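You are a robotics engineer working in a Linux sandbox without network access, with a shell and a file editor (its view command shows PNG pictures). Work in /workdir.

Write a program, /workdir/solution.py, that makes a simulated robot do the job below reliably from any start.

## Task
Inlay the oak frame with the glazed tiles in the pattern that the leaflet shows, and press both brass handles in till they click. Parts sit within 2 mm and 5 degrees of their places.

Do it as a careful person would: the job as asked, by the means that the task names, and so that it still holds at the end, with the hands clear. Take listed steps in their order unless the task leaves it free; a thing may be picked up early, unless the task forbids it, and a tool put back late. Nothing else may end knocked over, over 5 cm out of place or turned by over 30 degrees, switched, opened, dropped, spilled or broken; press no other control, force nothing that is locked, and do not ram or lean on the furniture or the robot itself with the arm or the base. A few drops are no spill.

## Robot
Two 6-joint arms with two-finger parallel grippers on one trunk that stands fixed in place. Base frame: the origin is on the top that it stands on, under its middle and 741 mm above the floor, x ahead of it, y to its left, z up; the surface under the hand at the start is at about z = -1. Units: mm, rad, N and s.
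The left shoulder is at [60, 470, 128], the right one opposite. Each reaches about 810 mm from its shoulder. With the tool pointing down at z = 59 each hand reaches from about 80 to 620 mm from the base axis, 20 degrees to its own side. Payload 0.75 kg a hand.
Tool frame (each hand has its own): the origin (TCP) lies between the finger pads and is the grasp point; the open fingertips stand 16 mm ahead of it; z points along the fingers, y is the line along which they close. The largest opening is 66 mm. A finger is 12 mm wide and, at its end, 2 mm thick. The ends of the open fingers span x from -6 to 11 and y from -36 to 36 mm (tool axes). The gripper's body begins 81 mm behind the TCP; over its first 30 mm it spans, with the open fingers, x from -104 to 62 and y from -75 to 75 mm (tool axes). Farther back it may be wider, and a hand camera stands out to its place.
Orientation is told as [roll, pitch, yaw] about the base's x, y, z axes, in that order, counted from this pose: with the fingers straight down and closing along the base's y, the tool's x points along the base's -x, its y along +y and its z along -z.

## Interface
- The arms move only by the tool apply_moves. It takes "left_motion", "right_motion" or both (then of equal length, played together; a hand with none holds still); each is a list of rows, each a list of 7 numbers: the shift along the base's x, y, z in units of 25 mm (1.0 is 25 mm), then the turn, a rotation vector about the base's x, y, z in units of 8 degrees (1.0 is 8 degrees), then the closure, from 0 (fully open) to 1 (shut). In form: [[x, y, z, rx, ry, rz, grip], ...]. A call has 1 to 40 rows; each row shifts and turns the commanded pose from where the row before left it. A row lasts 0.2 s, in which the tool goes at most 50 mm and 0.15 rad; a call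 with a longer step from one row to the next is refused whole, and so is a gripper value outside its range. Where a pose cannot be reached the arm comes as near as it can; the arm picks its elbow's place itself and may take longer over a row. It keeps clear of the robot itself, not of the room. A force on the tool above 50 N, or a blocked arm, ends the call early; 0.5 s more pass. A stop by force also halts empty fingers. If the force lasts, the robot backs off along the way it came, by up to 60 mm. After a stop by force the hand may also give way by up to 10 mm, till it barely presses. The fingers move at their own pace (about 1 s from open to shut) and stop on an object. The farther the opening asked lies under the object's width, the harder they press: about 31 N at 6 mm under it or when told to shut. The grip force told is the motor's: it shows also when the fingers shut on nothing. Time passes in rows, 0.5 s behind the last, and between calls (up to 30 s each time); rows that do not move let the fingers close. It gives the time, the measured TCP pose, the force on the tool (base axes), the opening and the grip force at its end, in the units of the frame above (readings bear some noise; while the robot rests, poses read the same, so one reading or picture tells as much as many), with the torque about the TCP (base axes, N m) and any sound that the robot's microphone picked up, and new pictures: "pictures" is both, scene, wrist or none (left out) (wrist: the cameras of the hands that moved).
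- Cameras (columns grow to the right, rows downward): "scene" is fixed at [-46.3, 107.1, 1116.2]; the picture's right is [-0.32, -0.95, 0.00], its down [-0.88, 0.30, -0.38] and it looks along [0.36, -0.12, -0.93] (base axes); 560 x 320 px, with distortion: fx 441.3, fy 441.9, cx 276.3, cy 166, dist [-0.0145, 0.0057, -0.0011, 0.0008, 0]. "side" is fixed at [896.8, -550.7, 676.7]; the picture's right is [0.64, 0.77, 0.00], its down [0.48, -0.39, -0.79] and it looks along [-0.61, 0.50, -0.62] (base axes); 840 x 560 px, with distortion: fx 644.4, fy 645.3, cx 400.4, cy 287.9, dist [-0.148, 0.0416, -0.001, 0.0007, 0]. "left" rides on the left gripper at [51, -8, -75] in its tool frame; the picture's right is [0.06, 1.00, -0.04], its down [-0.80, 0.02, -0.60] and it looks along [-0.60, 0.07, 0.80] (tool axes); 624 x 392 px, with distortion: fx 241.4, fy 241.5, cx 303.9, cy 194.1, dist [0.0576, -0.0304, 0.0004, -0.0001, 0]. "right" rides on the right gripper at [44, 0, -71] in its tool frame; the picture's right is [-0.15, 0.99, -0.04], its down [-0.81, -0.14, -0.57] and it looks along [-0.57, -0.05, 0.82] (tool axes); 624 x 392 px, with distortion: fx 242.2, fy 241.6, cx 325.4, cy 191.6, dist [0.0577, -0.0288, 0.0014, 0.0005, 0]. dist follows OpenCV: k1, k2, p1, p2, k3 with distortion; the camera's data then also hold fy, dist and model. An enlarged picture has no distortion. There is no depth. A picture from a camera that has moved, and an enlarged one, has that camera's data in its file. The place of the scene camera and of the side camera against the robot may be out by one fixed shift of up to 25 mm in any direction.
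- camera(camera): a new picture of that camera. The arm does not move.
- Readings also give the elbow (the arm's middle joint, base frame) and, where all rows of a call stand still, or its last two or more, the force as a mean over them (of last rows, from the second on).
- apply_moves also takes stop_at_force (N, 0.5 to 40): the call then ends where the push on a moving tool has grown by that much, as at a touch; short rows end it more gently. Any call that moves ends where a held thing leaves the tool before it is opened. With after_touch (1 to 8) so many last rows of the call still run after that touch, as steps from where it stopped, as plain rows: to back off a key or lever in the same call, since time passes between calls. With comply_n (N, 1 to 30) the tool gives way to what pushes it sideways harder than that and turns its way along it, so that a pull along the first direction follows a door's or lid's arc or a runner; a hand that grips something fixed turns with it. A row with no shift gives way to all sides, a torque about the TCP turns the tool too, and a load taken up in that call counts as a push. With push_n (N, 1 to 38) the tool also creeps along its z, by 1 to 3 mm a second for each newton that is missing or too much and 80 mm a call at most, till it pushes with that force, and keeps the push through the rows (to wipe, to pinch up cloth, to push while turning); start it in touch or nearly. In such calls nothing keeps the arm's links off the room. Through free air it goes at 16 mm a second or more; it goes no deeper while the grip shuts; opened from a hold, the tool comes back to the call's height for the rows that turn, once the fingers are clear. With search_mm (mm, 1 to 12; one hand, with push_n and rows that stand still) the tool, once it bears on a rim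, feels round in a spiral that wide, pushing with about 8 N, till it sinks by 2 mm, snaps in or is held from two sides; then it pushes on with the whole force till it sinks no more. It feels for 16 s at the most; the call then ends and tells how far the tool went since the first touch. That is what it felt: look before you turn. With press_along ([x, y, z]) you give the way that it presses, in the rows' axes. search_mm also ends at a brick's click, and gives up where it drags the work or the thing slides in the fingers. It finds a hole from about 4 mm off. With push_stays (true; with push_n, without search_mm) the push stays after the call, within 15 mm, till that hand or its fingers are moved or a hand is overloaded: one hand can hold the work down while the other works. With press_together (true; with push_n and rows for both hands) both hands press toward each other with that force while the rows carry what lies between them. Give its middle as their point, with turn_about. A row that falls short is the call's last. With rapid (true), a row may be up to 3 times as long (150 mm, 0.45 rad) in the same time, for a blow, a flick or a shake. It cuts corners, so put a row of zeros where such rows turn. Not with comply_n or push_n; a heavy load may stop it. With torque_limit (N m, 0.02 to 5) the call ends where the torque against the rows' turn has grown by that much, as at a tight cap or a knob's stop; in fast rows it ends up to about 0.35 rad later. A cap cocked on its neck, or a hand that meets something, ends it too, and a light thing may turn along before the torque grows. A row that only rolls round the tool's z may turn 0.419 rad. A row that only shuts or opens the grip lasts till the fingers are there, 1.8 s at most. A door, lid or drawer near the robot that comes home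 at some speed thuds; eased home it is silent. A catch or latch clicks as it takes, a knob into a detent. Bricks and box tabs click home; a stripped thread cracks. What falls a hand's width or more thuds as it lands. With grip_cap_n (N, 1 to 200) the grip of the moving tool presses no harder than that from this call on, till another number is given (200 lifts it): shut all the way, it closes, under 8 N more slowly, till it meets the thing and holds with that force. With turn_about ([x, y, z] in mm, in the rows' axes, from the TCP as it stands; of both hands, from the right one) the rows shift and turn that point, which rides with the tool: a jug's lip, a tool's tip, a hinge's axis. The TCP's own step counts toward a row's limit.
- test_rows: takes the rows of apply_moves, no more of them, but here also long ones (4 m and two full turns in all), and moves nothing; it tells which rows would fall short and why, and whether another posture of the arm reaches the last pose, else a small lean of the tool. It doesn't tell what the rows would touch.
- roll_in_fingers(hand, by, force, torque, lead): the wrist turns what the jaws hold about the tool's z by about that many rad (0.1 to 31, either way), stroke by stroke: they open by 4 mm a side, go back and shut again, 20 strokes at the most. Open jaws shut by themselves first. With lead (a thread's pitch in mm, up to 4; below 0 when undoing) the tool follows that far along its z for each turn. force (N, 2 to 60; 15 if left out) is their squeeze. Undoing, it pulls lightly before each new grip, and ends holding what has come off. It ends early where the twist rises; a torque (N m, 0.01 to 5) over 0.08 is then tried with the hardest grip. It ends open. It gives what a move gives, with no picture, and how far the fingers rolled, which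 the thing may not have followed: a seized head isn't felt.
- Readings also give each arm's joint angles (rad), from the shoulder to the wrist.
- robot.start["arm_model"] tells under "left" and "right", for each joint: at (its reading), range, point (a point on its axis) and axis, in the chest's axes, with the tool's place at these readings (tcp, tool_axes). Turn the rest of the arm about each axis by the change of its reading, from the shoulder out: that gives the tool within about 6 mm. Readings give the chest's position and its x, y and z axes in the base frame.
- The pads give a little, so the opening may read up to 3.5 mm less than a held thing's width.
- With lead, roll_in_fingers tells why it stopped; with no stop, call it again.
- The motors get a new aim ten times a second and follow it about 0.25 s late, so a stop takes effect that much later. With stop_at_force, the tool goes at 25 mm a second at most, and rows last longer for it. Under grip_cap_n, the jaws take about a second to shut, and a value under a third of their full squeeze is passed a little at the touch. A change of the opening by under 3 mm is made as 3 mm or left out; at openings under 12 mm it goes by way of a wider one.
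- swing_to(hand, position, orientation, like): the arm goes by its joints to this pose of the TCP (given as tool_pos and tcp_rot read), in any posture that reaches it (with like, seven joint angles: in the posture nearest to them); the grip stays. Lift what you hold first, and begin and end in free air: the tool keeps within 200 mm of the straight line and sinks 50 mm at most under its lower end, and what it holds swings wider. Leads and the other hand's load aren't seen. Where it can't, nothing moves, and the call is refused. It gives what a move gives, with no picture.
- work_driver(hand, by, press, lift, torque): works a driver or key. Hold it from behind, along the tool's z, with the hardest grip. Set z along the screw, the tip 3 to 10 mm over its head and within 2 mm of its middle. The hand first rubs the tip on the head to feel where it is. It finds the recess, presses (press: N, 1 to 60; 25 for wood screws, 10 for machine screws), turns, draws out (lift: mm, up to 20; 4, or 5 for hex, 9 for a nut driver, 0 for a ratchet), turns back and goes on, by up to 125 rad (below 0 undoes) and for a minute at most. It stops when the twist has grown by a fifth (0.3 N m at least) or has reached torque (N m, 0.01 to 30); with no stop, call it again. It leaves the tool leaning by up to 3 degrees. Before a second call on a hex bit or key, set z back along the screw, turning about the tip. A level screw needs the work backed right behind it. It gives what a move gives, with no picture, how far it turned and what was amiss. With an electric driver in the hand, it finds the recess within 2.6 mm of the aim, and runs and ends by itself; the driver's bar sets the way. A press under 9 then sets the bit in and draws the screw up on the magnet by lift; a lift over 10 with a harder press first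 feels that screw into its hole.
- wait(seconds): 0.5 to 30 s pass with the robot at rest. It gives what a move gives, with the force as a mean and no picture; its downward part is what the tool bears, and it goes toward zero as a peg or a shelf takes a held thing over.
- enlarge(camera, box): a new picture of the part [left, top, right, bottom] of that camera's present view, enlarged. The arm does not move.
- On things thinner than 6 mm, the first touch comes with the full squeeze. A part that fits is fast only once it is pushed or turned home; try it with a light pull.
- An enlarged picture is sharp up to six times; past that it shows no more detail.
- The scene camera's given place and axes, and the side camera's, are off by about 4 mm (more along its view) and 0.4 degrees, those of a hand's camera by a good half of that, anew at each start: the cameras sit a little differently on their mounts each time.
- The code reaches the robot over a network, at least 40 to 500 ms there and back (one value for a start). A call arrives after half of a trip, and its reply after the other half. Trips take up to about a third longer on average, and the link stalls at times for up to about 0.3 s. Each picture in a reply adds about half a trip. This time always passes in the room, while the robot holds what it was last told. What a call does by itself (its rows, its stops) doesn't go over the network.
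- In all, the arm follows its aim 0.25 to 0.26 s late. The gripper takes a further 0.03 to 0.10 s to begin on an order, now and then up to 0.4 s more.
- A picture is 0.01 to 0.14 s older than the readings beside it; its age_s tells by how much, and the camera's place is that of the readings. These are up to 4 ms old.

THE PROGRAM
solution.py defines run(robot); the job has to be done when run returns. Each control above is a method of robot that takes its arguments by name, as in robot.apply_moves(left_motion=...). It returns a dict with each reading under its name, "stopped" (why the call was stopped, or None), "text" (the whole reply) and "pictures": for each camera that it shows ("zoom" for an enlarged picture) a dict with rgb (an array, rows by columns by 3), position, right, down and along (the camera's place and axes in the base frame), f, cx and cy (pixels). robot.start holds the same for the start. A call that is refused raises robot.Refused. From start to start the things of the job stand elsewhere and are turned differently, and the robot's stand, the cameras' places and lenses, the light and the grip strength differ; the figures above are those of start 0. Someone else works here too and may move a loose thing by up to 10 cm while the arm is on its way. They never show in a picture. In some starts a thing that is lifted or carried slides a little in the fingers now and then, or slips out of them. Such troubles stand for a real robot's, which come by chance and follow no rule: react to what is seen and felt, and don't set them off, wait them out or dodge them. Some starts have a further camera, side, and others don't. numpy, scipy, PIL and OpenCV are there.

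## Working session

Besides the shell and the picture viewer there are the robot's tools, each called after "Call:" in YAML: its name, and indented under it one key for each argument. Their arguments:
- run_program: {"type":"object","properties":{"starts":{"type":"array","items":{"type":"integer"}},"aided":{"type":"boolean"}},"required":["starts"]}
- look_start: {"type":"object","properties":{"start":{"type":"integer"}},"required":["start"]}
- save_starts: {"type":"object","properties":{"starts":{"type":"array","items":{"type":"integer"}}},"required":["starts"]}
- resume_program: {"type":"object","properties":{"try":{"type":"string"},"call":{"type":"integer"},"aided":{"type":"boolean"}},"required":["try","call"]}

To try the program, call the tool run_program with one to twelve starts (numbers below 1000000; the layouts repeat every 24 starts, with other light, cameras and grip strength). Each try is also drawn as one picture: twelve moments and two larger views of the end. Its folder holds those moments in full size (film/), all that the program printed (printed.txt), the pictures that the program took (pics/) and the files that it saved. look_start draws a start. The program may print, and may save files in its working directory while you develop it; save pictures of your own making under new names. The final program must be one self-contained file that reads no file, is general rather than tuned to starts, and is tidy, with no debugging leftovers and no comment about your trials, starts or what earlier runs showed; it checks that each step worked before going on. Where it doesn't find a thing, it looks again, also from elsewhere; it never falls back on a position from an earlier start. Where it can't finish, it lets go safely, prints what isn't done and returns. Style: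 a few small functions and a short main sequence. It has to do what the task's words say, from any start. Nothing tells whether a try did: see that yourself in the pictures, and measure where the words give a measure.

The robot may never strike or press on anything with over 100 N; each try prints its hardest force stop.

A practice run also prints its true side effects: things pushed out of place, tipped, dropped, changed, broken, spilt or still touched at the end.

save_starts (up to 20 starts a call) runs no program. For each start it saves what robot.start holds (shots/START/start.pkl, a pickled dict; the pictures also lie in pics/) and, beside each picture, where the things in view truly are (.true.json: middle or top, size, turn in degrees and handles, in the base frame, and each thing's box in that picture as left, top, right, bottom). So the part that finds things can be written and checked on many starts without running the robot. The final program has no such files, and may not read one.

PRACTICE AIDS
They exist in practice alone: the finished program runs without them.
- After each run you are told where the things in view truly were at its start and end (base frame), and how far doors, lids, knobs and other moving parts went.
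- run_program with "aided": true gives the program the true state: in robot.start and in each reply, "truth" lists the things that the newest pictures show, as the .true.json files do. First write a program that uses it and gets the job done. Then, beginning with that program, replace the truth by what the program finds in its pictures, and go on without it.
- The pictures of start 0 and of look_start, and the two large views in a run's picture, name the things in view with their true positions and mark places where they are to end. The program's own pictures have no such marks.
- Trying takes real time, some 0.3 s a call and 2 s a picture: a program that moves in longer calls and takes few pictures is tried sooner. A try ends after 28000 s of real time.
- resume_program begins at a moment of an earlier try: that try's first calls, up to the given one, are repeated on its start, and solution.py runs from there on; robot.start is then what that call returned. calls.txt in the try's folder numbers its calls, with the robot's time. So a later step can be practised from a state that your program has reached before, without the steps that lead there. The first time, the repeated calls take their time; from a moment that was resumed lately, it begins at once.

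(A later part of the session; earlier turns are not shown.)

```bash
cd /workdir && cmp solution.py tmp/final_027.py && echo same && wc -l solution.py && python3 -m py_compile solution.py && echo compiles && grep -n -i -E "open\(|pickle|truth|imwrite|imread|\.save|#DEV|start [0-9]|trial" solution.py; ls
```

```text
same
1776 solution.py
compiles
__pycache__
build.py
calls.py
dev.py
ed.py
ends.py
ends2.py
exp
heard.py
lg.sh
lr.sh
mk.sh
mont.py
pics
runs
sc.py
sh.py
shots
solution.py
src
start0
tmp
tr.sh
```

```bash
cd /workdir && sed -n 1,420p solution.py
```

```text
"""Inlay the oak frame with the glazed tiles and press both brass handles in.

The arms are first calibrated on the frame. The loose parts are found by fitting their shapes
to the pictures. In the leaflet's order, each is picked up, lined up over its place under both
hands' cameras, lowered in and checked; a part that slips or has been moved is looked for again.

Lengths are in mm, angles in rad, poses are 4 x 4 matrices in the base frame.
"""
from collections import namedtuple
from copy import copy
from itertools import chain, islice, product

import cv2
import numpy as np
from scipy.optimize import least_squares
from scipy.spatial import ConvexHull
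from scipy.spatial.transform import Rotation

X, Y, Z = np.eye(3)
DEG = np.pi / 180
inv, norm = np.linalg.inv, np.linalg.norm


class Trouble(Exception):
    """A step did not work out."""


# ---------------------------------------------------------------- poses

def pose(shift=(0, 0, 0), turn=(0, 0, 0)):
    """Pose from a shift and a rotation vector."""
    result = np.eye(4)
    result[:3, :3] = cv2.Rodrigues(np.array(turn, float))[0]
    result[:3, 3] = shift
    return result


def turned(turn):
    return pose(turn=turn)


def yawed(degrees):
    return turned(degrees * DEG * Z)


def carry(by, points):
    return np.asarray(points, float) @ by[:3, :3].T + by[:3, 3]


def moved(start, change):
    """The pose shifted by change[:3] and turned about its own origin by change[3:]."""
    result = turned(change[3:]) @ start
    result[:3, 3] = start[:3, 3] + change[:3]
    return result


def between(start, end):
    """The change, as `moved` takes it, that leads from one pose to the other."""
    turn = Rotation.from_matrix(end[:3, :3] @ start[:3, :3].T).as_rotvec()
    return np.concatenate([end[:3, 3] - start[:3, 3], turn])


def raised(start, height):
    return pose(height * Z) @ start


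def heading(vector):
    return np.arctan2(vector[1], vector[0])


def unit(vectors):
    return vectors / np.maximum(norm(vectors, axis=-1, keepdims=True), 1e-9)


def grid(*axes):
    return np.array(list(product(*axes)), float)


DOWN = turned(np.pi * Y)


# ---------------------------------------------------------------- the kit's shapes

PITCH = 76.0                                    # diagonal of a square pocket
INNER, OUTER = (113.1, 75.2), (147.0, 88.7)     # half sizes of the frame's rim
RIM, BOARD = 8.9, 9.1                           # rim over the frame's floor, floor over the mat
HOLE = (133.0, 35.0)
RIB = np.array([(-0.9, 0), (-0.9, 3.1), (0, 4.6), (0.9, 3.1), (0.9, 0)])     # cross section
THICK = 13.0                                    # of a tile
OVER = pose(14.8 * Z, np.pi * Y)                # turns a tile over so that its glazed sides stay where they are
TUBE, BAR, PIN = 4.35, 28.2, 8.0                # a handle's radius, bar over collars, pin length
TIP = np.array([3.3, 0.0, 16])                  # middle of the fingertips in the tool frame


def line(start, end, spacing=3.0, margin=2.0):
    """Samples of a straight edge: rows of point and direction."""
    start, end = np.array(start, float), np.array(end, float)
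    length, way = norm(end - start), unit(end - start)
    steps = np.linspace(margin, length - margin, max(2, int(length / spacing)))
    return np.c_[start + np.outer(steps, way), np.tile(way, (len(steps), 1))]


def ring(centre, radius, count=16):
    """Samples of a level circle."""
    angles = np.linspace(0, 2 * np.pi, count, endpoint=False)
    spokes = np.c_[np.cos(angles), np.sin(angles), 0 * angles]
    return np.c_[centre + radius * spokes, np.cross(Z, spokes)]


def sides(outline):
    """Start, end and outward normal of each side of an anticlockwise outline."""
    points = np.c_[outline, np.zeros(len(outline))]
    return [(a, b, np.cross(unit(b - a), Z)) for a, b in zip(points, np.roll(points, -1, 0))]


def rectangle(half):
    return np.array([(1, 1), (-1, 1), (-1, -1), (1, -1)]) * np.array(half, float)


def pinches(spots, depth=0.0):
    """Tool poses, widths and costs of grasps that come down each spot's z, `depth` past it, and close along its y."""
    grasps = [(at @ turned(lean * DEG * Y) @ yawed(flip) @ DOWN @ pose(depth * Z - TIP), width, cost + (lean / 15) ** 2)
              for (at, width, cost), lean, flip in product(spots, range(-32, 33, 8), (0, 180))]
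    return map(np.array, zip(*grasps))


class Shape:
    """A body made of convex pieces, each given by its corners."""
    twins = [yawed(0), yawed(180)]      # turns that leave it as it was
    attitudes = ()                      # groups of ways in which it may lie, the usual one first
    rests = ()                          # how it can lie on even ground
    stops = ()                          # how it may be set down at each stop on its way, the last one first

    def __init__(self, *pieces):
        self.pieces, self.corners = pieces, np.vstack(pieces)
        self.middle = self.corners.mean(0)
        self.planes = [np.unique(ConvexHull(piece).equations.round(5), axis=0).T for piece in pieces]

    def distance(self, points):
        return np.min([(points @ planes[:3] + planes[3]).max(-1) for planes in self.planes], axis=0)

    def hides(self, points, eye):
        """Which of the points the body keeps from the eye."""
        hidden = False
        for planes in self.planes:
            outside, nearing = points @ planes[:3] + planes[3] - 0.4, unit(points - eye) @ planes[:3] + 1e-9
            enter = np.where(nearing > 0, outside / nearing, 3).max(1)
            hidden |= enter < np.where(nearing < 0, outside / nearing, 999).min(1)
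        return hidden


class Prism(Shape):
    """An upright body on an anticlockwise outline, maybe on a foot and with a bevel round its top."""

    def __init__(self, outline, bottom, top, spacing=3.0, foot=0.0, bevel=0.0):
        super().__init__(np.array([(*corner, height) for corner in outline for height in (bottom, top)]))
        self.sides, self.bottom, self.top = sides(outline), bottom, top
        self.core = np.array([0.6 * top * Z + share * corner
                              for corner, _, _ in self.sides for share in np.linspace(0.15, 0.78, 8)])
        low, high = bottom + foot, top - bevel
        self.rims = []          # for each side: upper edge, lower edge, both as one double edge, the foot's edge
        for a, b, out in self.sides:
            rim = np.pad(line(a - out * bevel / 2, b - out * bevel / 2, spacing, 2.5), ((0, 0), (0, 1)))
            self.rims.append([rim + (0, 0, z, 0, 0, 0, drop) for z, drop in ((high, 0), (low, 0), (high, low - high))]
                             + [rim[1:-1] + (*(bottom * Z - 0.4 * foot * out), 0, 0, 0, 0)])

    def edges(self, eye):
        """Samples of the edges seen from the eye. A side that looks narrow gives a double edge."""
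        facing = [(eye - a) @ out / norm(eye) for a, _, out in self.sides]
        result = [np.zeros((0, 7))]
        for index, (upper, lower, double, sole) in enumerate(self.rims):
            narrow = abs(facing[index]) < 0.5 * abs(unit(eye)[2])
            if facing[index] > 0:
                faint = eye[2] > self.top and norm(eye) > 700           # from afar, glaze against glaze doesn't show
                result += [double] if narrow else [lower] if faint else [lower, upper]
                result += [sole] * int(0 < unit(eye)[2] < 0.4 * facing[index])
            else:
                result += [upper] * int(eye[2] > self.top) + [lower if narrow else sole] * int(eye[2] < self.bottom)
            if facing[index] * facing[index - 1] < 0:
                corner, after, _ = self.sides[index]
                corner = corner + unit(after - corner) + unit(self.sides[index - 1][0] - corner)       # it is cut off
                heights = np.linspace(self.bottom + 4, self.top - 2, int(11 - 11 * unit(eye)[2] ** 2))
                result.append([*corner, *Z, 0] + np.outer(heights, np.eye(7)[2]))
        return np.vstack(result)


class TileShape(Prism):
    """A tile; its origin is on its underside, midway between the places where it is gripped.

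    A triangle has its long side along x and its right angle toward +y.
    """
    face = Z                            # the way across its broad side
    sure = 0.87                         # the score from which a sighting is beyond doubt
    plain = 0.72                        # the share of its edges that a close view has to show
    depth = 6.2                         # how far the fingertips reach down its sides
    play = 0.4, 0.4, 0.4, 0.15 * DEG, 0.15 * DEG, 0.4 * DEG         # doubt about its pose in the fingers

    def __init__(self, name, width, turns):
        tall = width + 1.2              # a triangle's height with its cut corner
        triangle = np.array([(tall, 0), (0, tall), (-tall, 0)]) - (0, width / 2)
        super().__init__(rectangle([width / 2] * 2) if turns == 4 else triangle, 0, THICK, width / 20, 2.2, 0.4)
        self.name, self.twins = name, [yawed(yaw) for yaw in range(0, 360, 360 // turns)]
        leaning = [turned(lean * DEG * yawed(yaw)[:3, 0])
                   for lean, yaw in product((18, 36), range(0, 360 // turns, 45))]
        self.attitudes = [np.eye(4)], leaning, self.tipped(90)
        self.rests = [np.eye(4), OVER] + self.tipped(90)
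        self.stops = [np.eye(4)], [np.eye(4)] + self.tipped(43), [turned(side * 90 * DEG * Y) for side in (-1, 1)]
        spots = [(face @ raised(twin, THICK - self.depth), width, 0)
                 for face in (np.eye(4), OVER) for twin in self.twins[:2]]
        for a, b, out in self.sides:
            at = np.eye(4)
            at[:3] = np.c_[unit(a - b), Z, -out, self.middle + ((a - self.middle) @ out - 11) * out]
            spots.append((at, THICK, 0))
        self.grasps, self.widths, self.costs = pinches(spots)

    def tipped(self, degrees):
        """Its attitudes when tipped up so far on each of its sides."""
        return [turned(degrees * DEG * np.cross(Z, out)) for _, _, out in self.sides]


class HandleShape(Shape):
    """A handle; its origin is midway between the collars' undersides, x runs along the bar, z up."""
    name, face, sure, plain, depth, play = "handle", Y, 1.15, 0.6, 7.0, np.repeat([1.0, 1.5 * DEG], 3)
    attitudes = [[turned(roll * DEG * X) for roll in rolls] for rolls in ([95], [50, 72, 120], [0, 25])]
    rests, stops = attitudes[0], attitudes[:1] * 2

    def __init__(self):
        tube = (-TUBE, TUBE)
        super().__init__(grid((-34, 34), tube, tube) + BAR * Z,
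                         *[grid(tube, tube, (-PIN, BAR)) + x * X for x in (-35, 35)])
        bend = np.linspace(0.1, 1.47, 6)
        half = np.vstack([line((0, 0, BAR), (24, 0, BAR), 2.4, 1.2), line((35, 0, 6), (35, 0, 17), 2, 1),
                          [(24 + 11 * np.sin(a), 0, 17 + 11 * np.cos(a), np.cos(a), 0, -np.sin(a)) for a in bend],
                          line((35, 0, -1), (35, 0, -5.5), 1, 0)])
        self.spine = np.vstack([half, half * (-1, 1, 1, -1, 1, 1)])
        self.radii = np.where(self.spine[:, 2:3] > 0, TUBE, 2.95)
        self.discs = [(np.array((x, 0, z)), ring((x, 0, z), radius, count), face) for x in (-35, 35)
                      for z, radius, count, face in ((0, 6.5, 14, -1), (3, 6.5, 14, 1), (-PIN, 1.7, 5, -1))]
        self.corners = np.vstack([self.edges(1000 * way)[::2, :3] for way in (Y, Z, Y - Z, -Y - Z)])
        self.core = self.spine[self.spine[:, 2] > 0, :3]
        spots = [(pose((x, 0, BAR), roll * DEG * X), abs(x) / 7) for x in (0, -14, 14) for roll in range(-144, 145, 16)]
        spots += [(pose((x, 0, 10.3), 90 * DEG * Y) @ turned((side + roll) * DEG * X), 6 + abs(roll) / 4)
                  for x, side, roll in product((-35, 35), (-90, 90), (-16, 0, 16))]
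        self.grasps, self.widths, self.costs = pinches([(at, 2 * TUBE, cost) for at, cost in spots], self.depth)

    def edges(self, eye):
        aside = self.radii * unit(np.cross(self.spine[:, 3:], eye - self.spine[:, :3]))
        result = [self.spine + side * np.c_[aside, 0 * aside] for side in (-1, 1)]
        for centre, rim, face in self.discs:
            sight = eye - centre
            result.append(rim[((rim[:, :3] - centre) @ sight > 0) != (face * sight[2] > 0)])
        result, spine = np.vstack(result), self.spine[:, :3] - eye
        passing = (spine ** 2).sum(1) - (unit(result[:, :3] - eye) @ spine.T) ** 2
        return result[(passing > 0.7 * self.radii.T ** 2).all(1)]


class FrameShape(Shape):
    """The frame; its origin is the middle of its floor, x runs along its length."""

    def __init__(self):
        inner, outer = sides(rectangle(INNER)), sides(rectangle(OUTER))
        super().__init__(Prism(rectangle(INNER), -BOARD, 0).corners,
                         *[np.array([corner + z * Z for corner in (*within[:2], *without[:2]) for z in (-BOARD, RIM)])
                           for within, without in zip(inner, outer)])
        self.rim = np.vstack([ring((x, y, RIM), 3.35) for x, y in rectangle(HOLE)]
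                             + [line(a + RIM * Z, b + RIM * Z) for a, b, _ in inner + outer])
        self.ribs = [(line(a, b, 5, 6), out) for centre in grid((-1, 0, 1), (-0.5, 0.5))
                     for a, b, out in sides(PITCH * (centre + [(0.5, 0), (0, 0.5), (-0.5, 0), (0, -0.5)]))]
        self.core = grid((-123, 123), range(-80, 81, 10), [RIM])

    def edges(self, eye):
        ribs = []
        for rib, out in self.ribs:
            across = RIB @ (1, (rib[0, :3] - eye) @ out / eye[2])
            ribs += [rib + [*(side * out + height * Z), 0, 0, 0]
                     for side, height in RIB[[across.argmin(), across.argmax()]]]
        ribs = np.vstack(ribs)
        sight = eye - ribs[:, :3]
        at_rim = ribs[:, :2] + sight[:, :2] * (RIM - ribs[:, 2:3]) / sight[:, 2:]
        return np.vstack([self.rim, ribs[(abs(at_rim) + 1 < INNER).all(1)]])


FRAME, HANDLE = FrameShape(), HandleShape()
SQUARE = TileShape("square", 50, 4)
LARGE = TileShape("large triangle", 32.4, 1)
SMALL = TileShape("small triangle", 21.4, 1)
STRIP = Prism(rectangle((48, 11)), 0, 7.6)      # a handle's wooden holder
MAT = Prism(rectangle((450, 150)), -12, 0, 8)
TABLE = Shape(grid((-2000, 2000), (-2000, 2000), (-500, MAT.bottom)))
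LEAFLET = Prism(rectangle((210.5, 150)) + (0, 150), -0.1, 0, 8)
EASEL = Shape(grid((-212, 212), (0, 302), (-200, 0)))       # the leaflet with what is behind it
TRUNK = Shape(*[grid((-140, 163), (y - 103, y + 103), (-20, 80)) for y in (-470, 470)],
              *[Prism(ring((x, y, 0), radius, 8)[:, :2], -20, top).corners for x, y, radius, top in [
                  (0, 0, 60, 75), (0, 0, 30, 250), (60, -470, 78, 200), (60, 470, 78, 200)]])


def facing(x, y, way, z=0):
    return pose((x, y, z), (heading(way) - np.pi / 2) * Z)


SIGNS = list(product((-1, 1), (-1, 1)))
STEPS = [       # the leaflet's steps in their order: colour, shape and places in the frame
    ("red", SQUARE, [facing(38 * x, 0, (1, 1)) for x in (-1, 1)]),
    ("yellow", SQUARE, [facing(0, 38 * y, (1, 1)) for y in (-1, 1)]),
    ("teal", SQUARE, [facing(76 * x, 38 * y, (1, 1)) for x, y in SIGNS]),
    ("white", LARGE, [facing(38 * x, 58 * y, (0, -y)) for x, y in SIGNS]),
    ("yellow", LARGE, [facing(96 * x, 0, (-x, 0)) for x in (-1, 1)]),
    ("red", SMALL, [facing(103.8 * x, 65.8 * y, (x, y)) for x, y in SIGNS]),
    ("brass", HANDLE, [facing(HOLE[0] * x, 0, (x, 0), RIM) for x in (-1, 1)]),
]


# ---------------------------------------------------------------- fitting shapes to pictures

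WAYS = 12       # edge directions told apart in the rough search
SALIENT = 0.2   # how much a tile stands out from its surroundings, as a rule at the least


def camera_pose(picture):
    axes = np.array([picture["right"], picture["down"], picture["along"]]).T
    return pose(picture["position"], Rotation.from_matrix(axes).as_rotvec())


def toned(colours):
    """The colours weighted so that hue counts more than shade."""
    return colours - 0.45 * colours.mean(-1, keepdims=True)


def gradients(tones):
    """The products xx, yy and xy of a picture's slopes."""
    dx, dy = (cv2.Sobel(tones, cv2.CV_32F, *order) / 8 for order in ((1, 0), (0, 1)))
    return np.array([(dx * dx).sum(2), (dy * dy).sum(2), (dx * dy).sum(2)])


class View:
    """An undistorted picture, where it was taken from, and which pixels are of use."""

    def __init__(self, picture, camera):
        self.rgb, self.camera = picture["rgb"], camera
        self.f, self.centre = picture["f"], np.array([picture["cx"], picture["cy"]]) - 0.5
        self.size = np.array(self.rgb.shape[1::-1])
        self.values = cv2.GaussianBlur((np.uint16(self.rgb) + 20) * 200, (0, 0), 0.8)
        self.clear = np.zeros(self.rgb.shape[:2], np.uint8)
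        self.clear[3:-3, 3:-3] = 1
        self.blockers = []              # things that may stand in front of what is fitted
        self.known = []                 # things that a search is to pass over

    def pixels(self, points):
        local = carry(inv(self.camera), points)
        return self.centre + self.f * local[..., :2] / np.maximum(local[..., 2:], 1)

    def ground(self, pixels, height):
        """Where the pixels' rays meet the level plane at this height."""
        flat = (np.atleast_2d(pixels) - self.centre) / self.f
        rays = np.c_[flat, np.ones(len(flat))] @ self.camera[:3, :3].T
        eye = self.camera[:3, 3]
        return eye + rays * (height - eye[2]) / np.minimum(rays[:, 2:], -1e-3)

    def crop(self, point, radius):
        """The part of the view round a point."""
        pixels = self.pixels(point + radius * grid((-1, 1), (-1, 1), [0]) @ self.camera[:3, :3].T)
        left, top = np.clip(pixels.min(0), 0, self.size - 20).astype(int)
        right, bottom = np.clip(pixels.max(0), (left + 20, top + 20), self.size).astype(int)
        cx, cy = self.centre + 0.5 - (left, top)
        part = View({"rgb": self.rgb[top:bottom, left:right], "f": self.f, "cx": cx, "cy": cy}, self.camera)
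        part.clear &= self.clear[top:bottom, left:right]
        part.known = self.known
        return part

    def halved(self):
        cx, cy = (self.centre + 0.5) / 2
        rgb, clear = (cv2.resize(image, None, fx=0.5, fy=0.5) for image in (self.rgb, self.clear))
        small = View({"rgb": rgb, "f": self.f / 2, "cx": cx, "cy": cy}, self.camera)
        small.clear, small.known = clear, self.known
        return small

    def cover(self, pieces, margin=0):
        """Mask of the convex hulls of these sets of points, widened by so many pixels."""
        mask = np.zeros_like(self.clear)
        for points in pieces:
            cv2.fillConvexPoly(mask, cv2.convexHull(np.int32(self.pixels(points).clip(-9999, 9999).round())), 1)
        return cv2.dilate(mask, np.ones((2 * margin + 1,) * 2))

    def unknown(self):
        """Mask of the clear pixels that no known thing accounts for; on a tile's top there may be something new."""
        bodies = self.cover(carry(thing.place, piece) for thing in self.known for piece in thing.shape.pieces)
        tops = self.cover(thing.core for thing in self.known if thing.shape is not HANDLE)
        return self.clear & ~cv2.dilate(bodies & ~tops, np.ones((7, 7)))

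    def sample(self, image, pixels):
        columns, rows = np.clip(pixels, 0, self.size - 1).astype(int).T
        return image[rows, columns]

    def tones_at(self, points):
        return toned(np.log(self.sample(self.values, self.pixels(points))))

    def change(self, other, points):
        """How much the tone at each point differs from that in the other view."""
        return norm(self.tones_at(points) - other.tones_at(points), axis=1)

    def salience(self, points):
        """How much the tone at each point stands out from those round it, other than by lying in the shade."""
        tones = self.tones_at(points)
        gaps = (tones - self.tones_at(points + shift) for shift in ring(0 * Z, 44, 12)[:, :3])
        return np.sort([norm(np.diff(gap), axis=1) + 1.3 * gap.mean(1).clip(0) for gap in gaps], axis=0)[2]

    def tint(self, points):
        """The colour where these points have least glare, as logs of red over green and green over blue."""
        seen = self.sample(self.clear, self.pixels(points)) > 0
        tints = sorted([np.zeros(2), *-np.diff(self.tones_at(points))[seen]], key=norm)
        return np.median(tints[len(tints) * 2 // 3:], axis=0)

    def outline(self, shape, place):
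        """The shape's edges in this view: points, pixels, normals, and pixels of a second edge close by."""
        edges = shape.edges(carry(inv(place), self.camera[:3, 3]))
        points = carry(place, edges[:, :3])
        pixels = self.pixels(points)
        along = unit(self.pixels(points + 0.1 * edges[:, 3:6] @ place[:3, :3].T) - pixels)
        seconds = self.pixels(points + np.outer(edges[:, 6:].sum(1), place[:3, 2]))
        seen = self.sample(self.clear, pixels) > 0
```

```bash
cd /workdir && wc -l src/* && cat src/4*.py
```

```text
   79 src/00_head.py
  229 src/10_shapes.py
  271 src/20_vision.py
  204 src/30_arm.py
   74 src/40_calib.py
  301 src/50_bench.py
  131 src/60_plan.py
  177 src/70_job.py
  331 src/80_errand.py
 1797 total
# ---------------------------------------------------------------- calibration on the frame

def find_frame(scene):
    """The frame's pose as the scene camera sees it from its given place."""
    middle = np.array([330.0, 0, 20])
    view = scene.look(camera_pose(scene.whole), middle + grid((-190, 190), (-290, 290), [0]))
    guesses = [pose(middle + rise * Z, yaw * DEG * Z) for yaw in range(60, 121, 2) for rise in (-20, 20)]
    place, found = best_fit([view], FRAME, search(view, FRAME, guesses, 150, 2), reach=10, spread=(50, DEG))
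    if found < 0.5:
        raise Trouble("the frame was not found")
    view = scene.look(view.camera, carry(place, FRAME.corners), 10)
    return fit([view], FRAME, place, 4, (30, 30, 30, 0.2 * DEG, 0.2 * DEG, DEG),
               pose(place[:3, 3], heading(place[:, 0]) * Z))[0]


def sight_frame(view, frame):
    """The frame's pose in the camera's own axes, where the camera may be some degrees out."""
    maps = view.edge_maps(2)
    turns = Rotation.from_rotvec(grid(np.arange(-9, 9.1, 0.6), np.arange(-9, 9.1, 0.6), np.arange(-9, 9.1, 1.5)) * DEG)
    guesses = []
    for shift in 14 * np.vstack([0 * Z, np.eye(3), -np.eye(3)]):
        points, _, normals, _ = view.outline(FRAME, pose(shift) @ frame)
        thin = slice(None, None, 1 + len(points) // 150)
        ways = np.round(heading(normals[thin].T) * WAYS / np.pi).astype(int) % WAYS
        local = carry(inv(view.camera), points[thin]) @ turns.inv().as_matrix()
        pixels = (view.centre + view.f * local[..., :2] / local[..., 2:]) / 2
        pixels = np.clip(pixels, 0, view.size // 2 - 1).astype(int)
        best = turns[maps[ways, pixels[..., 1], pixels[..., 0]].sum(1).argmax()]
        guesses.append(view.camera @ turned(best.as_rotvec()) @ inv(view.camera) @ pose(shift) @ frame)
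    place, found = best_fit([view], FRAME, guesses, reach=7, spread=(50, 20 * DEG))
    return inv(view.camera) @ place if found > 0.5 else None


def adjust(arms, mounts, sightings, frame):
    """Fit joint zeros, camera mounts and the frame's pose to the sightings; gives that pose."""
    spread = np.r_[np.tile(np.r_[np.array([1, 1, 1, 3, 3, 3]) * DEG, [2.5] * 3, [0.3 * DEG] * 3], 2), 20, 20, 20, DEG]

    def errors(values):
        for arm, mount, own in zip(arms, mounts, (values * spread)[:24].reshape(2, 12)):
            arm.zero, arm.mount = own[:6], moved(mount, own[6:])
        place = moved(frame, np.insert((values * spread)[24:], 3, (0, 0)))
        misses = [between(arm.pose_at(joints) @ arm.mount @ seen, place) / np.repeat([0.4, 0.15 * DEG], 3)
                  for arm, joints, seen in sightings]
        return np.concatenate([values, *misses])

    values = least_squares(errors, np.zeros(len(spread)), loss="soft_l1", f_scale=2, max_nfev=25).x
    print('   rms',errors(values)[28:].reshape(-1,6).std(0).round(2),(values*spread)[24:].round(2)) #DEV
    errors(values)
    return moved(frame, np.insert((values * spread)[24:], 3, (0, 0)))


def calibrate(arms, frame):
    """Let both hands view the frame in several postures, to learn where they truly are."""
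    mounts, sightings = [arm.mount for arm in arms], []
    rough = frame = pose(frame[:3, 3], heading(frame[:, 0]) * Z)
    for arm in arms:
        # distance, offset to the arm's side, then yaw, pitch and roll in degrees
        for distance, aside, yaw, pitch, roll in [
                (170, 50, 70, -10, 0), (130, 40, 0, 0, 0), (110, 50, -40, 10, 20), (120, 40, 20, 0, 35),
                (110, 30, 90, -30, 0), (70, 60, 100, 5, 0), (110, 60, 130, 0, -25), (70, 70, 180, 0, 0)]:
            target = frame[:3, 3] + arm.side * aside * Y
            tool = pose(target, -arm.side * yaw * DEG * Z) @ turned(np.array([-arm.side * roll, pitch, 0]) * DEG)
            tool = tool @ DOWN @ pose(-distance * Z)
            if arm.reaches(tool):
                arm.travel(tool, 0)
                seen = sight_frame(arm.look(), frame)
                print(arm.name,distance,yaw,seen is not None,between(arm.pose,tool).round(2)) #DEV
                if seen is not None:
                    sightings.append((arm, arm.joints, seen))
                    frame = adjust(arms, mounts, sightings, rough)
        arm.park()
        if sum(sighting[0] is arm for sighting in sightings) < 4:
            raise Trouble(f"the {arm.name} hand does not see the frame")
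    return frame
```

```bash
cd /workdir && cat src/6*.py
```

```text
# ---------------------------------------------------------------- choosing arm, grasp and way

Plan = namedtuple("Plan", "arm grasp aside width leeway goal slot")    # no slot: the goal is a stop on the way


def room(obstacles, tools, pieces):
    """For each tool pose, how far these pieces of the hand keep from the obstacles."""
    points = np.concatenate(pieces, axis=-2)
    placed = points @ np.swapaxes(tools[..., :3, :3], -1, -2) + tools[..., None, :3, 3]
    return (clearance(obstacles, placed, 24.0) - 0.05 * (TIP[2] - points[..., 2]).clip(0)).min(-1)


def allowed(arm, tools, opening):
    """For each tool pose, whether the robot will take it to be clear of itself; it goes by the poses commanded."""
    opening = np.broadcast_to(opening, len(tools))
    result = ROBOT.distance(tools[:, :3, 3]) > 100
    if not result.all():
        commanded = np.array([arm.chain(joints - arm.sag(joints)) for joints in arm.solve(tools[~result])[0]])
        result[~result] = room([ROBOT], commanded, fingers(opening[~result])) > 3
    return result


def strain(arms, obstacles, tools, opening):
    """For each arm and tool pose, how awkward it is; infinite where it can't be had."""
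    tilt, opening = np.arccos(-tools[:, 2, 2].clip(-1, 1)), np.broadcast_to(opening, len(tools))
    costs = []
    for arm in arms:
        joints, margins = arm.solve(tools)
        fine = (margins > 0.15) & arm.reaches(raised(tools, 55)) & (tilt < 66 * DEG)
        if fine.any():
            fine[fine] = (allowed(arm, tools[fine], opening[fine])
                          & (room(obstacles, tools[fine], BODY + [piece - 45 * Z for piece in BODY[1::2]]) > 2)
                          & (room([ROBOT], tools[fine], fingers(opening[fine])) > 2))
        cost = (tilt / 0.45) ** 2 + 0.4 / margins.clip(0.1) + 0.1 * joints[:, 5] ** 2
        costs.append(np.where(fine, cost + np.tanh(abs(joints - arm.joints).max(1)), np.inf))
    return np.array(costs)


def pick_costs(arms, obstacles, shape, place, onward=0, leeway=10, gap=0.3):
    """For each arm and grasp the cost of picking the part up there and going on, and for each grasp its best shift.

    The fingers come `leeway` wider than the part and keep `gap` from all else.
    """
    tools, costs = place @ shape.grasps, np.tile(shape.costs, (2, 1)) + onward
    some = np.isfinite(costs).any(0)
    if some.any():
        costs[:, some] += strain(arms, obstacles, tools[some], shape.widths[some] + 10)
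        costs[:, some] += np.where([arm.reaches(tools[some] @ pose(-45 * Z)) for arm in arms], 0, np.inf)
    some, best = np.isfinite(costs).any(0), np.zeros(len(tools), int)
    shifts = grid([0], leeway * np.array([0, -0.3, 0.3]), shape.depth * np.array([0, -0.25, -0.5, -0.8]))
    if some.any():
        gaps = np.array([room(obstacles, tools[some] @ pose(shift), fingers(shape.widths[some] + leeway))
                         for shift in shifts])
        extras = np.where(gaps > gap, 0.7 * (3 - gaps).clip(0), np.inf) + abs(shifts) @ [[0], [0.4], [1.2]]
        costs[:, some] += extras.min(0)
        best[some] = extras.argmin(0)
    return costs, shifts[best]


def put_costs(arms, obstacles, shape, place):
    """For each arm and grasp the cost of setting the part down there."""
    tools = raised(place, 11) @ shape.grasps
    costs = strain(arms, obstacles, place @ shape.grasps, shape.widths + 10)
    some = np.isfinite(costs).any(0)
    if some.any():
        costs[:, some] += np.where(room(obstacles, tools[some], fingers(shape.widths[some] + 6)) > 0.5, 0, np.inf)
    return costs


def stops(bench, thing):
    """Where a part may be set down on its way, the last stop first."""
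    shape, frame = thing.shape, bench.frame.place
    spots = [*grid([120], (0, -70, 70), [0]), *carry(frame, grid((-220, 220), (-40, 40), [0]))]
    for kinds in shape.stops:
        yield [resting(shape, yawed(yaw) @ kind, bench.under(spot))
               for spot, kind, yaw in product(spots, kinds, range(0, 360, 45))]


def easiest(arms, obstacles, spots, opening):
    """The arm and tool pose that bring the fingertips to one of the spots with least strain, best near the first."""
    tools, _, costs = pinches([(spot, 0, norm((spot - spots[0])[:, 3]) / 2) for spot in spots])
    costs = costs + strain(arms, obstacles, tools, opening)
    if costs.min() == np.inf:
        raise Trouble(f"no hand gets to {spots[0][:3, 3].round()}")
    arm, tool = np.unravel_index(costs.argmin(), costs.shape)
    return arms[arm], tools[tool]


def plan_move(arms, bench, thing, slots, failures):
    """The next move that brings the part to one of the slots, by as few stops as can be, if there is one."""
    shape, obstacles = thing.shape, bench.obstacles(but=thing)
    others = bench.furniture + bench.laid() + [other for other in bench.loose if other is not thing]
    squeeze = shape is HANDLE and failures % 3 < 2          # the fingers can find their own way past a round bar
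    for leeway, gap in [(10, 0.3)] + [(5, -2.5)] * squeeze:
        picks, shifts = pick_costs(arms, obstacles, shape, thing.place, 0, leeway, gap)
        if picks.min() < np.inf:
            break
    else:
        return None
    dice, variety = np.random.default_rng(failures), 2 * max(0, failures - 1)       # after failures, try other ways
    picks += variety * dice.random(picks.shape)
    onward = np.full(picks.shape, np.inf)
    for stage, places in enumerate(chain([map(bench.place, slots)], stops(bench, thing))):
        goals, costs = [], [np.full(picks.shape, np.inf)]
        for index, place in enumerate(places):
            part = Thing(shape, place)
            if stage == 0 or clearance(others, np.vstack([part.corners, part.core])).min() > 10:
                rest = pick_costs(arms, obstacles, shape, place, onward)[0].min() if stage else 0
                for twin in shape.twins * int(rest < np.inf):
                    goals.append((place @ twin, None if stage else slots[index]))
                    costs.append(put_costs(arms, obstacles, shape, place @ twin) + rest + variety * dice.random())
        totals = costs + picks
        goal, arm, grasp = np.unravel_index(totals.argmin(), totals.shape)
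        if totals.min() < np.inf:
            print('  plan', stage, arms[arm].name, 'cost', totals.min().round(1), 'pick', p6(thing.place @ shape.grasps[grasp] @ DOWN), shifts[grasp], 'put', p6(goals[goal - 1][0] @ shape.grasps[grasp] @ DOWN)) #DEV
            return Plan(arms[arm], shape.grasps[grasp] @ pose(shifts[grasp]), shifts[grasp, 1],
                        shape.widths[grasp], leeway, *goals[goal - 1])
        onward = np.minimum(onward, np.min(costs, axis=0))
    return None


def way_out(bench, thing):
    """The free slide along the ground that gives the part most room."""
    steps = np.arange(0, 101, 4)
    shifts = np.multiply.outer(steps, ring(0 * Z, 1, 72)[:, :3])
    points = np.vstack([thing.rim * (1, 1, 0) + thing.middle * Z, thing.corners + 3 * Z])
    gaps = clearance(bench.obstacles(but=thing), points + shifts[:, :, None]).min(2)
    free = np.minimum.accumulate(gaps) > min(gaps[0, 0], 3) - 1.5
    others = [other for other in bench.loose + [bench.frame] if other is not thing]
    gain = clearance(bench.furniture, thing.middle + shifts, 75.0) + clearance(others, thing.middle + shifts, 50.0)
    return shifts.reshape(-1, 3)[((gain - 0.1 * abs(steps[:, None] - 25)) * free).argmax()]
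```

```bash
cd /workdir && grep -v '#DEV' src/7*.py
```

```text
# ---------------------------------------------------------------- the robot at the bench

class Worker:
    """Both arms and the scene camera at the bench."""

    def __init__(self, robot):
        self.arms, self.scene = [Arm(robot, "left"), Arm(robot, "right")], Camera(robot, "scene")
        self.stand_clear()
        seen = find_frame(self.scene)
        frame = calibrate(self.arms, seen)
        self.scene_pose = frame @ inv(seen) @ camera_pose(self.scene.whole)
        view = self.scene.scan(self.scene_pose, 4)
        self.bench = Bench(frame, view)

    def other(self, arm):
        return self.arms[arm is self.arms[0]]

    def stand_clear(self):
        for arm in self.arms:
            arm.anchor()
            arm.park()
            arm.grip(OPEN)

    def go(self, arm, goal, load=()):
        """Travel to the goal as low as the way is clear; `load` holds points of a carried part."""
        opening = max(arm.width, arm.opening)
        arm.anchor()
        for height, gap in ((62, 8), (80, 8), (100, 6), (130, 3), (170, 0), (220, -5)):
            height += self.bench.mat.place[2, 3]
            path = arm.route(goal, height)
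            tools = np.array([arm.pose_at(joints)
                              for ends in zip([arm.joints, *path], path) for joints in np.linspace(*ends, 3)])
            tools = tools[tools[:, 2, 3] > height - 2]
            gaps = room(self.bench.obstacles(), tools, [*fingers(opening), *BODY, *load])
            if gaps.min() > gap and allowed(arm, tools, opening).all():
                return arm.follow(path)
        raise Trouble(f"the {arm.name} hand has no clear way")

    def watch(self, arm, point):
        """Bring the hand's camera to look at the point from the arm's own side."""
        arm.opening = OPEN
        self.go(arm, pose(point + (0, 215 * arm.side, 155)) @ yawed(-90 * arm.side) @ turned(-45 * DEG * Y) @ DOWN)

    def reach(self, arm, goal, opening):
        """Send the empty hand to the goal, once the other one is out of its way."""
        other, arm.opening = self.other(arm), opening
        if other.side * other.pose[1, 3] < 400 or other.pose[2, 3] < 150:
            self.watch(other, np.array([320, 200 * other.side, 20]))
        self.go(arm, goal)

    def take_stock(self):
        """Find the loose parts anew: with the scene camera, and with the hands' cameras if some are missing."""
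        self.stand_clear()
        view = self.scene.scan(self.scene_pose, 4)
        self.bench.renew(view)
        self.bench.survey(view)
        lookouts = [(440, 130, 140, 0), (400, 370, 220, 0.45), (230, 150, 200, 0.2)]
        for (x, y, z, pitch), arm in product(lookouts, self.arms):
            if self.bench.missing():
                self.reach(arm, pose((x, y * arm.side, z), pitch * Y) @ DOWN, OPEN)
                view = arm.masked(arm.camera.scan(arm.pose @ arm.mount, 2))
                self.bench.survey(view)

    def correction(self, view, blockers, whole=True):
        """The change of the view's camera pose that makes it agree with the frame, which it shows whole or in part."""
        frame, view.blockers = self.bench.frame.place, self.bench.laid() + blockers
        place, found = fit([view], FRAME, frame, 4, (1.0, 0.2 * DEG))
        if found < 0.88:
            wide, better = fit([view], FRAME, frame, 9, (2.0, 0.2 * DEG))
            place, found = (wide, better) if better > max(0.75, found + 0.12) else (place, found)
        if whole and found < 0.45:
            raise Trouble("the frame is not where it was")
        return frame @ inv(place)

    def frame_views(self, arm, part, low=False):
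        """Close views of the part from the hand over it and from the other one, put right by the frame.

        A hand that has just gone `low` sees the frame edge-on, so it keeps its last correction.
        """
        watcher = self.other(arm)
        if not low:
            arm.correction = self.correction(arm.look(), [part], whole=False)
        watcher.correction = self.correction(arm.masked(watcher.look(self.bench.frame.corners, 15), BODY), [part])
        views = [hand.look(part.corners, 12) for hand in (arm, watcher)]
        views[1].camera = inv(arm.correction) @ watcher.correction @ views[1].camera
        arm.masked(views[1], BODY)
        for view in views:
            view.camera, view.blockers = arm.correction @ view.camera, self.bench.around(part)
        return views

    def touch(self, spots, opening):
        """Set the fingertips down on one of the spots; gives the arm."""
        arm, tool = easiest(self.arms, self.bench.obstacles(), spots, opening)
        self.reach(arm, raised(tool, 9), opening)
        arm.settle(raised(tool, 4), 0.9, 10)
        arm.move(raised(tool, -1), 3)
        return arm

    def press(self, handle):
        """Press the handle down with two fingertips on its bar, harder and harder till it clicks."""
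        top = carry(handle.place, BAR * Z) + TUBE * Z
        arm = self.touch([pose(top, (heading(handle.place[:, 0]) + np.pi / 2) * Z)], 36)
        start, rest, give = arm.pose, arm.aim, arm.yielding(-Z)
        for force in range(6, 50, 4):
            if not arm.snapped and arm.force[2] < 42 and norm(between(start, arm.pose)[:3]) < 6:
                arm.send(arm.paced(np.linspace(arm.aim, rest + force * give, 3)))
        arm.send(arm.paced(np.linspace(arm.aim, rest, 4)))
        arm.move(raised(start, 25))

    def slide(self, part, shift):
        """Slide the part along by so much, with the fingertips on top of it."""
        tops = sorted(part.core[::2] + 5 * Z, key=lambda top: norm(top - part.middle))
        arm = self.touch([pose(top) @ yawed(yaw) for top in tops for yaw in range(0, 180, 30)], 0)
        start, give = arm.pose, arm.yielding(-(3 + norm(shift) / 25) * Z)
        arm.follow([joints + give for joints in arm.straight(start, pose(shift) @ start, 1 + norm(shift) / 25)])
        arm.move(arm.pose @ pose(-30 * Z))

    def seat(self, part, slot):
        """Help a part at its slot to go right home, and see whether it has."""
        goal, handle = self.bench.place(slot), part.shape is HANDLE
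        for attempt in range(4):
            arm = min(self.arms, key=lambda arm: norm(arm.pose[:3, 3] - goal[:3, 3]))
            if abs(self.other(arm).pose[1, 3] - goal[1, 3]) > 240:
                self.watch(self.other(arm), goal[:3, 3])
            part.place, _ = track(self.frame_views(arm, part), part.shape, part.place, (2, 2, 1, DEG, DEG, 2 * DEG))
            aside, height = part.misfit(goal)
            if handle:
                slot.filled = height < (3 if self.clicked else 1 if attempt else 0)
            else:
                slot.filled = aside < 1.9 and height < 1.5
            if slot.filled or attempt == 3 or (handle and max(aside, height) > 6):
                break
            if handle:
                self.press(part)
            else:
                self.slide(part, 4 * unit(((goal - part.place)[:3, 3] + 10 * part.place[:3, 2]) * (1, 1, 0)))
            part.place = part.nearest(goal)
        if slot.filled:
            print(f"Home: {slot}" + ", with a click" * self.clicked)
            self.bench.loose.remove(part)
            self.forget_sounds()

    @property
    def clicked(self):
        return any(arm.snapped for arm in self.arms)

    def forget_sounds(self):
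        for arm in self.arms:
            arm.snapped = False

    def check(self):
        """Look the frame over from both sides; a slot whose part is no longer home counts as empty."""
        bench, views = self.bench, []
        self.stand_clear()
        for arm in self.arms:
            self.watch(arm, bench.frame.middle)
            views.append(arm.look(bench.frame.corners, 15))
            views[-1].camera = self.correction(views[-1], []) @ views[-1].camera
        for slot, part in zip([slot for slot in bench.slots if slot.filled], bench.laid()):
            slot.filled = False
            for view in views:
                view.blockers = bench.around(part)
            part.place, found = fit(views, part.shape, part.place, 3, (2, 3 * DEG))
            slot.filled = found > 0.4 and max(part.misfit(bench.place(slot))) < 2.3
            if found > 0.4 and not slot.filled:
                bench.doubtful.append(part)
```

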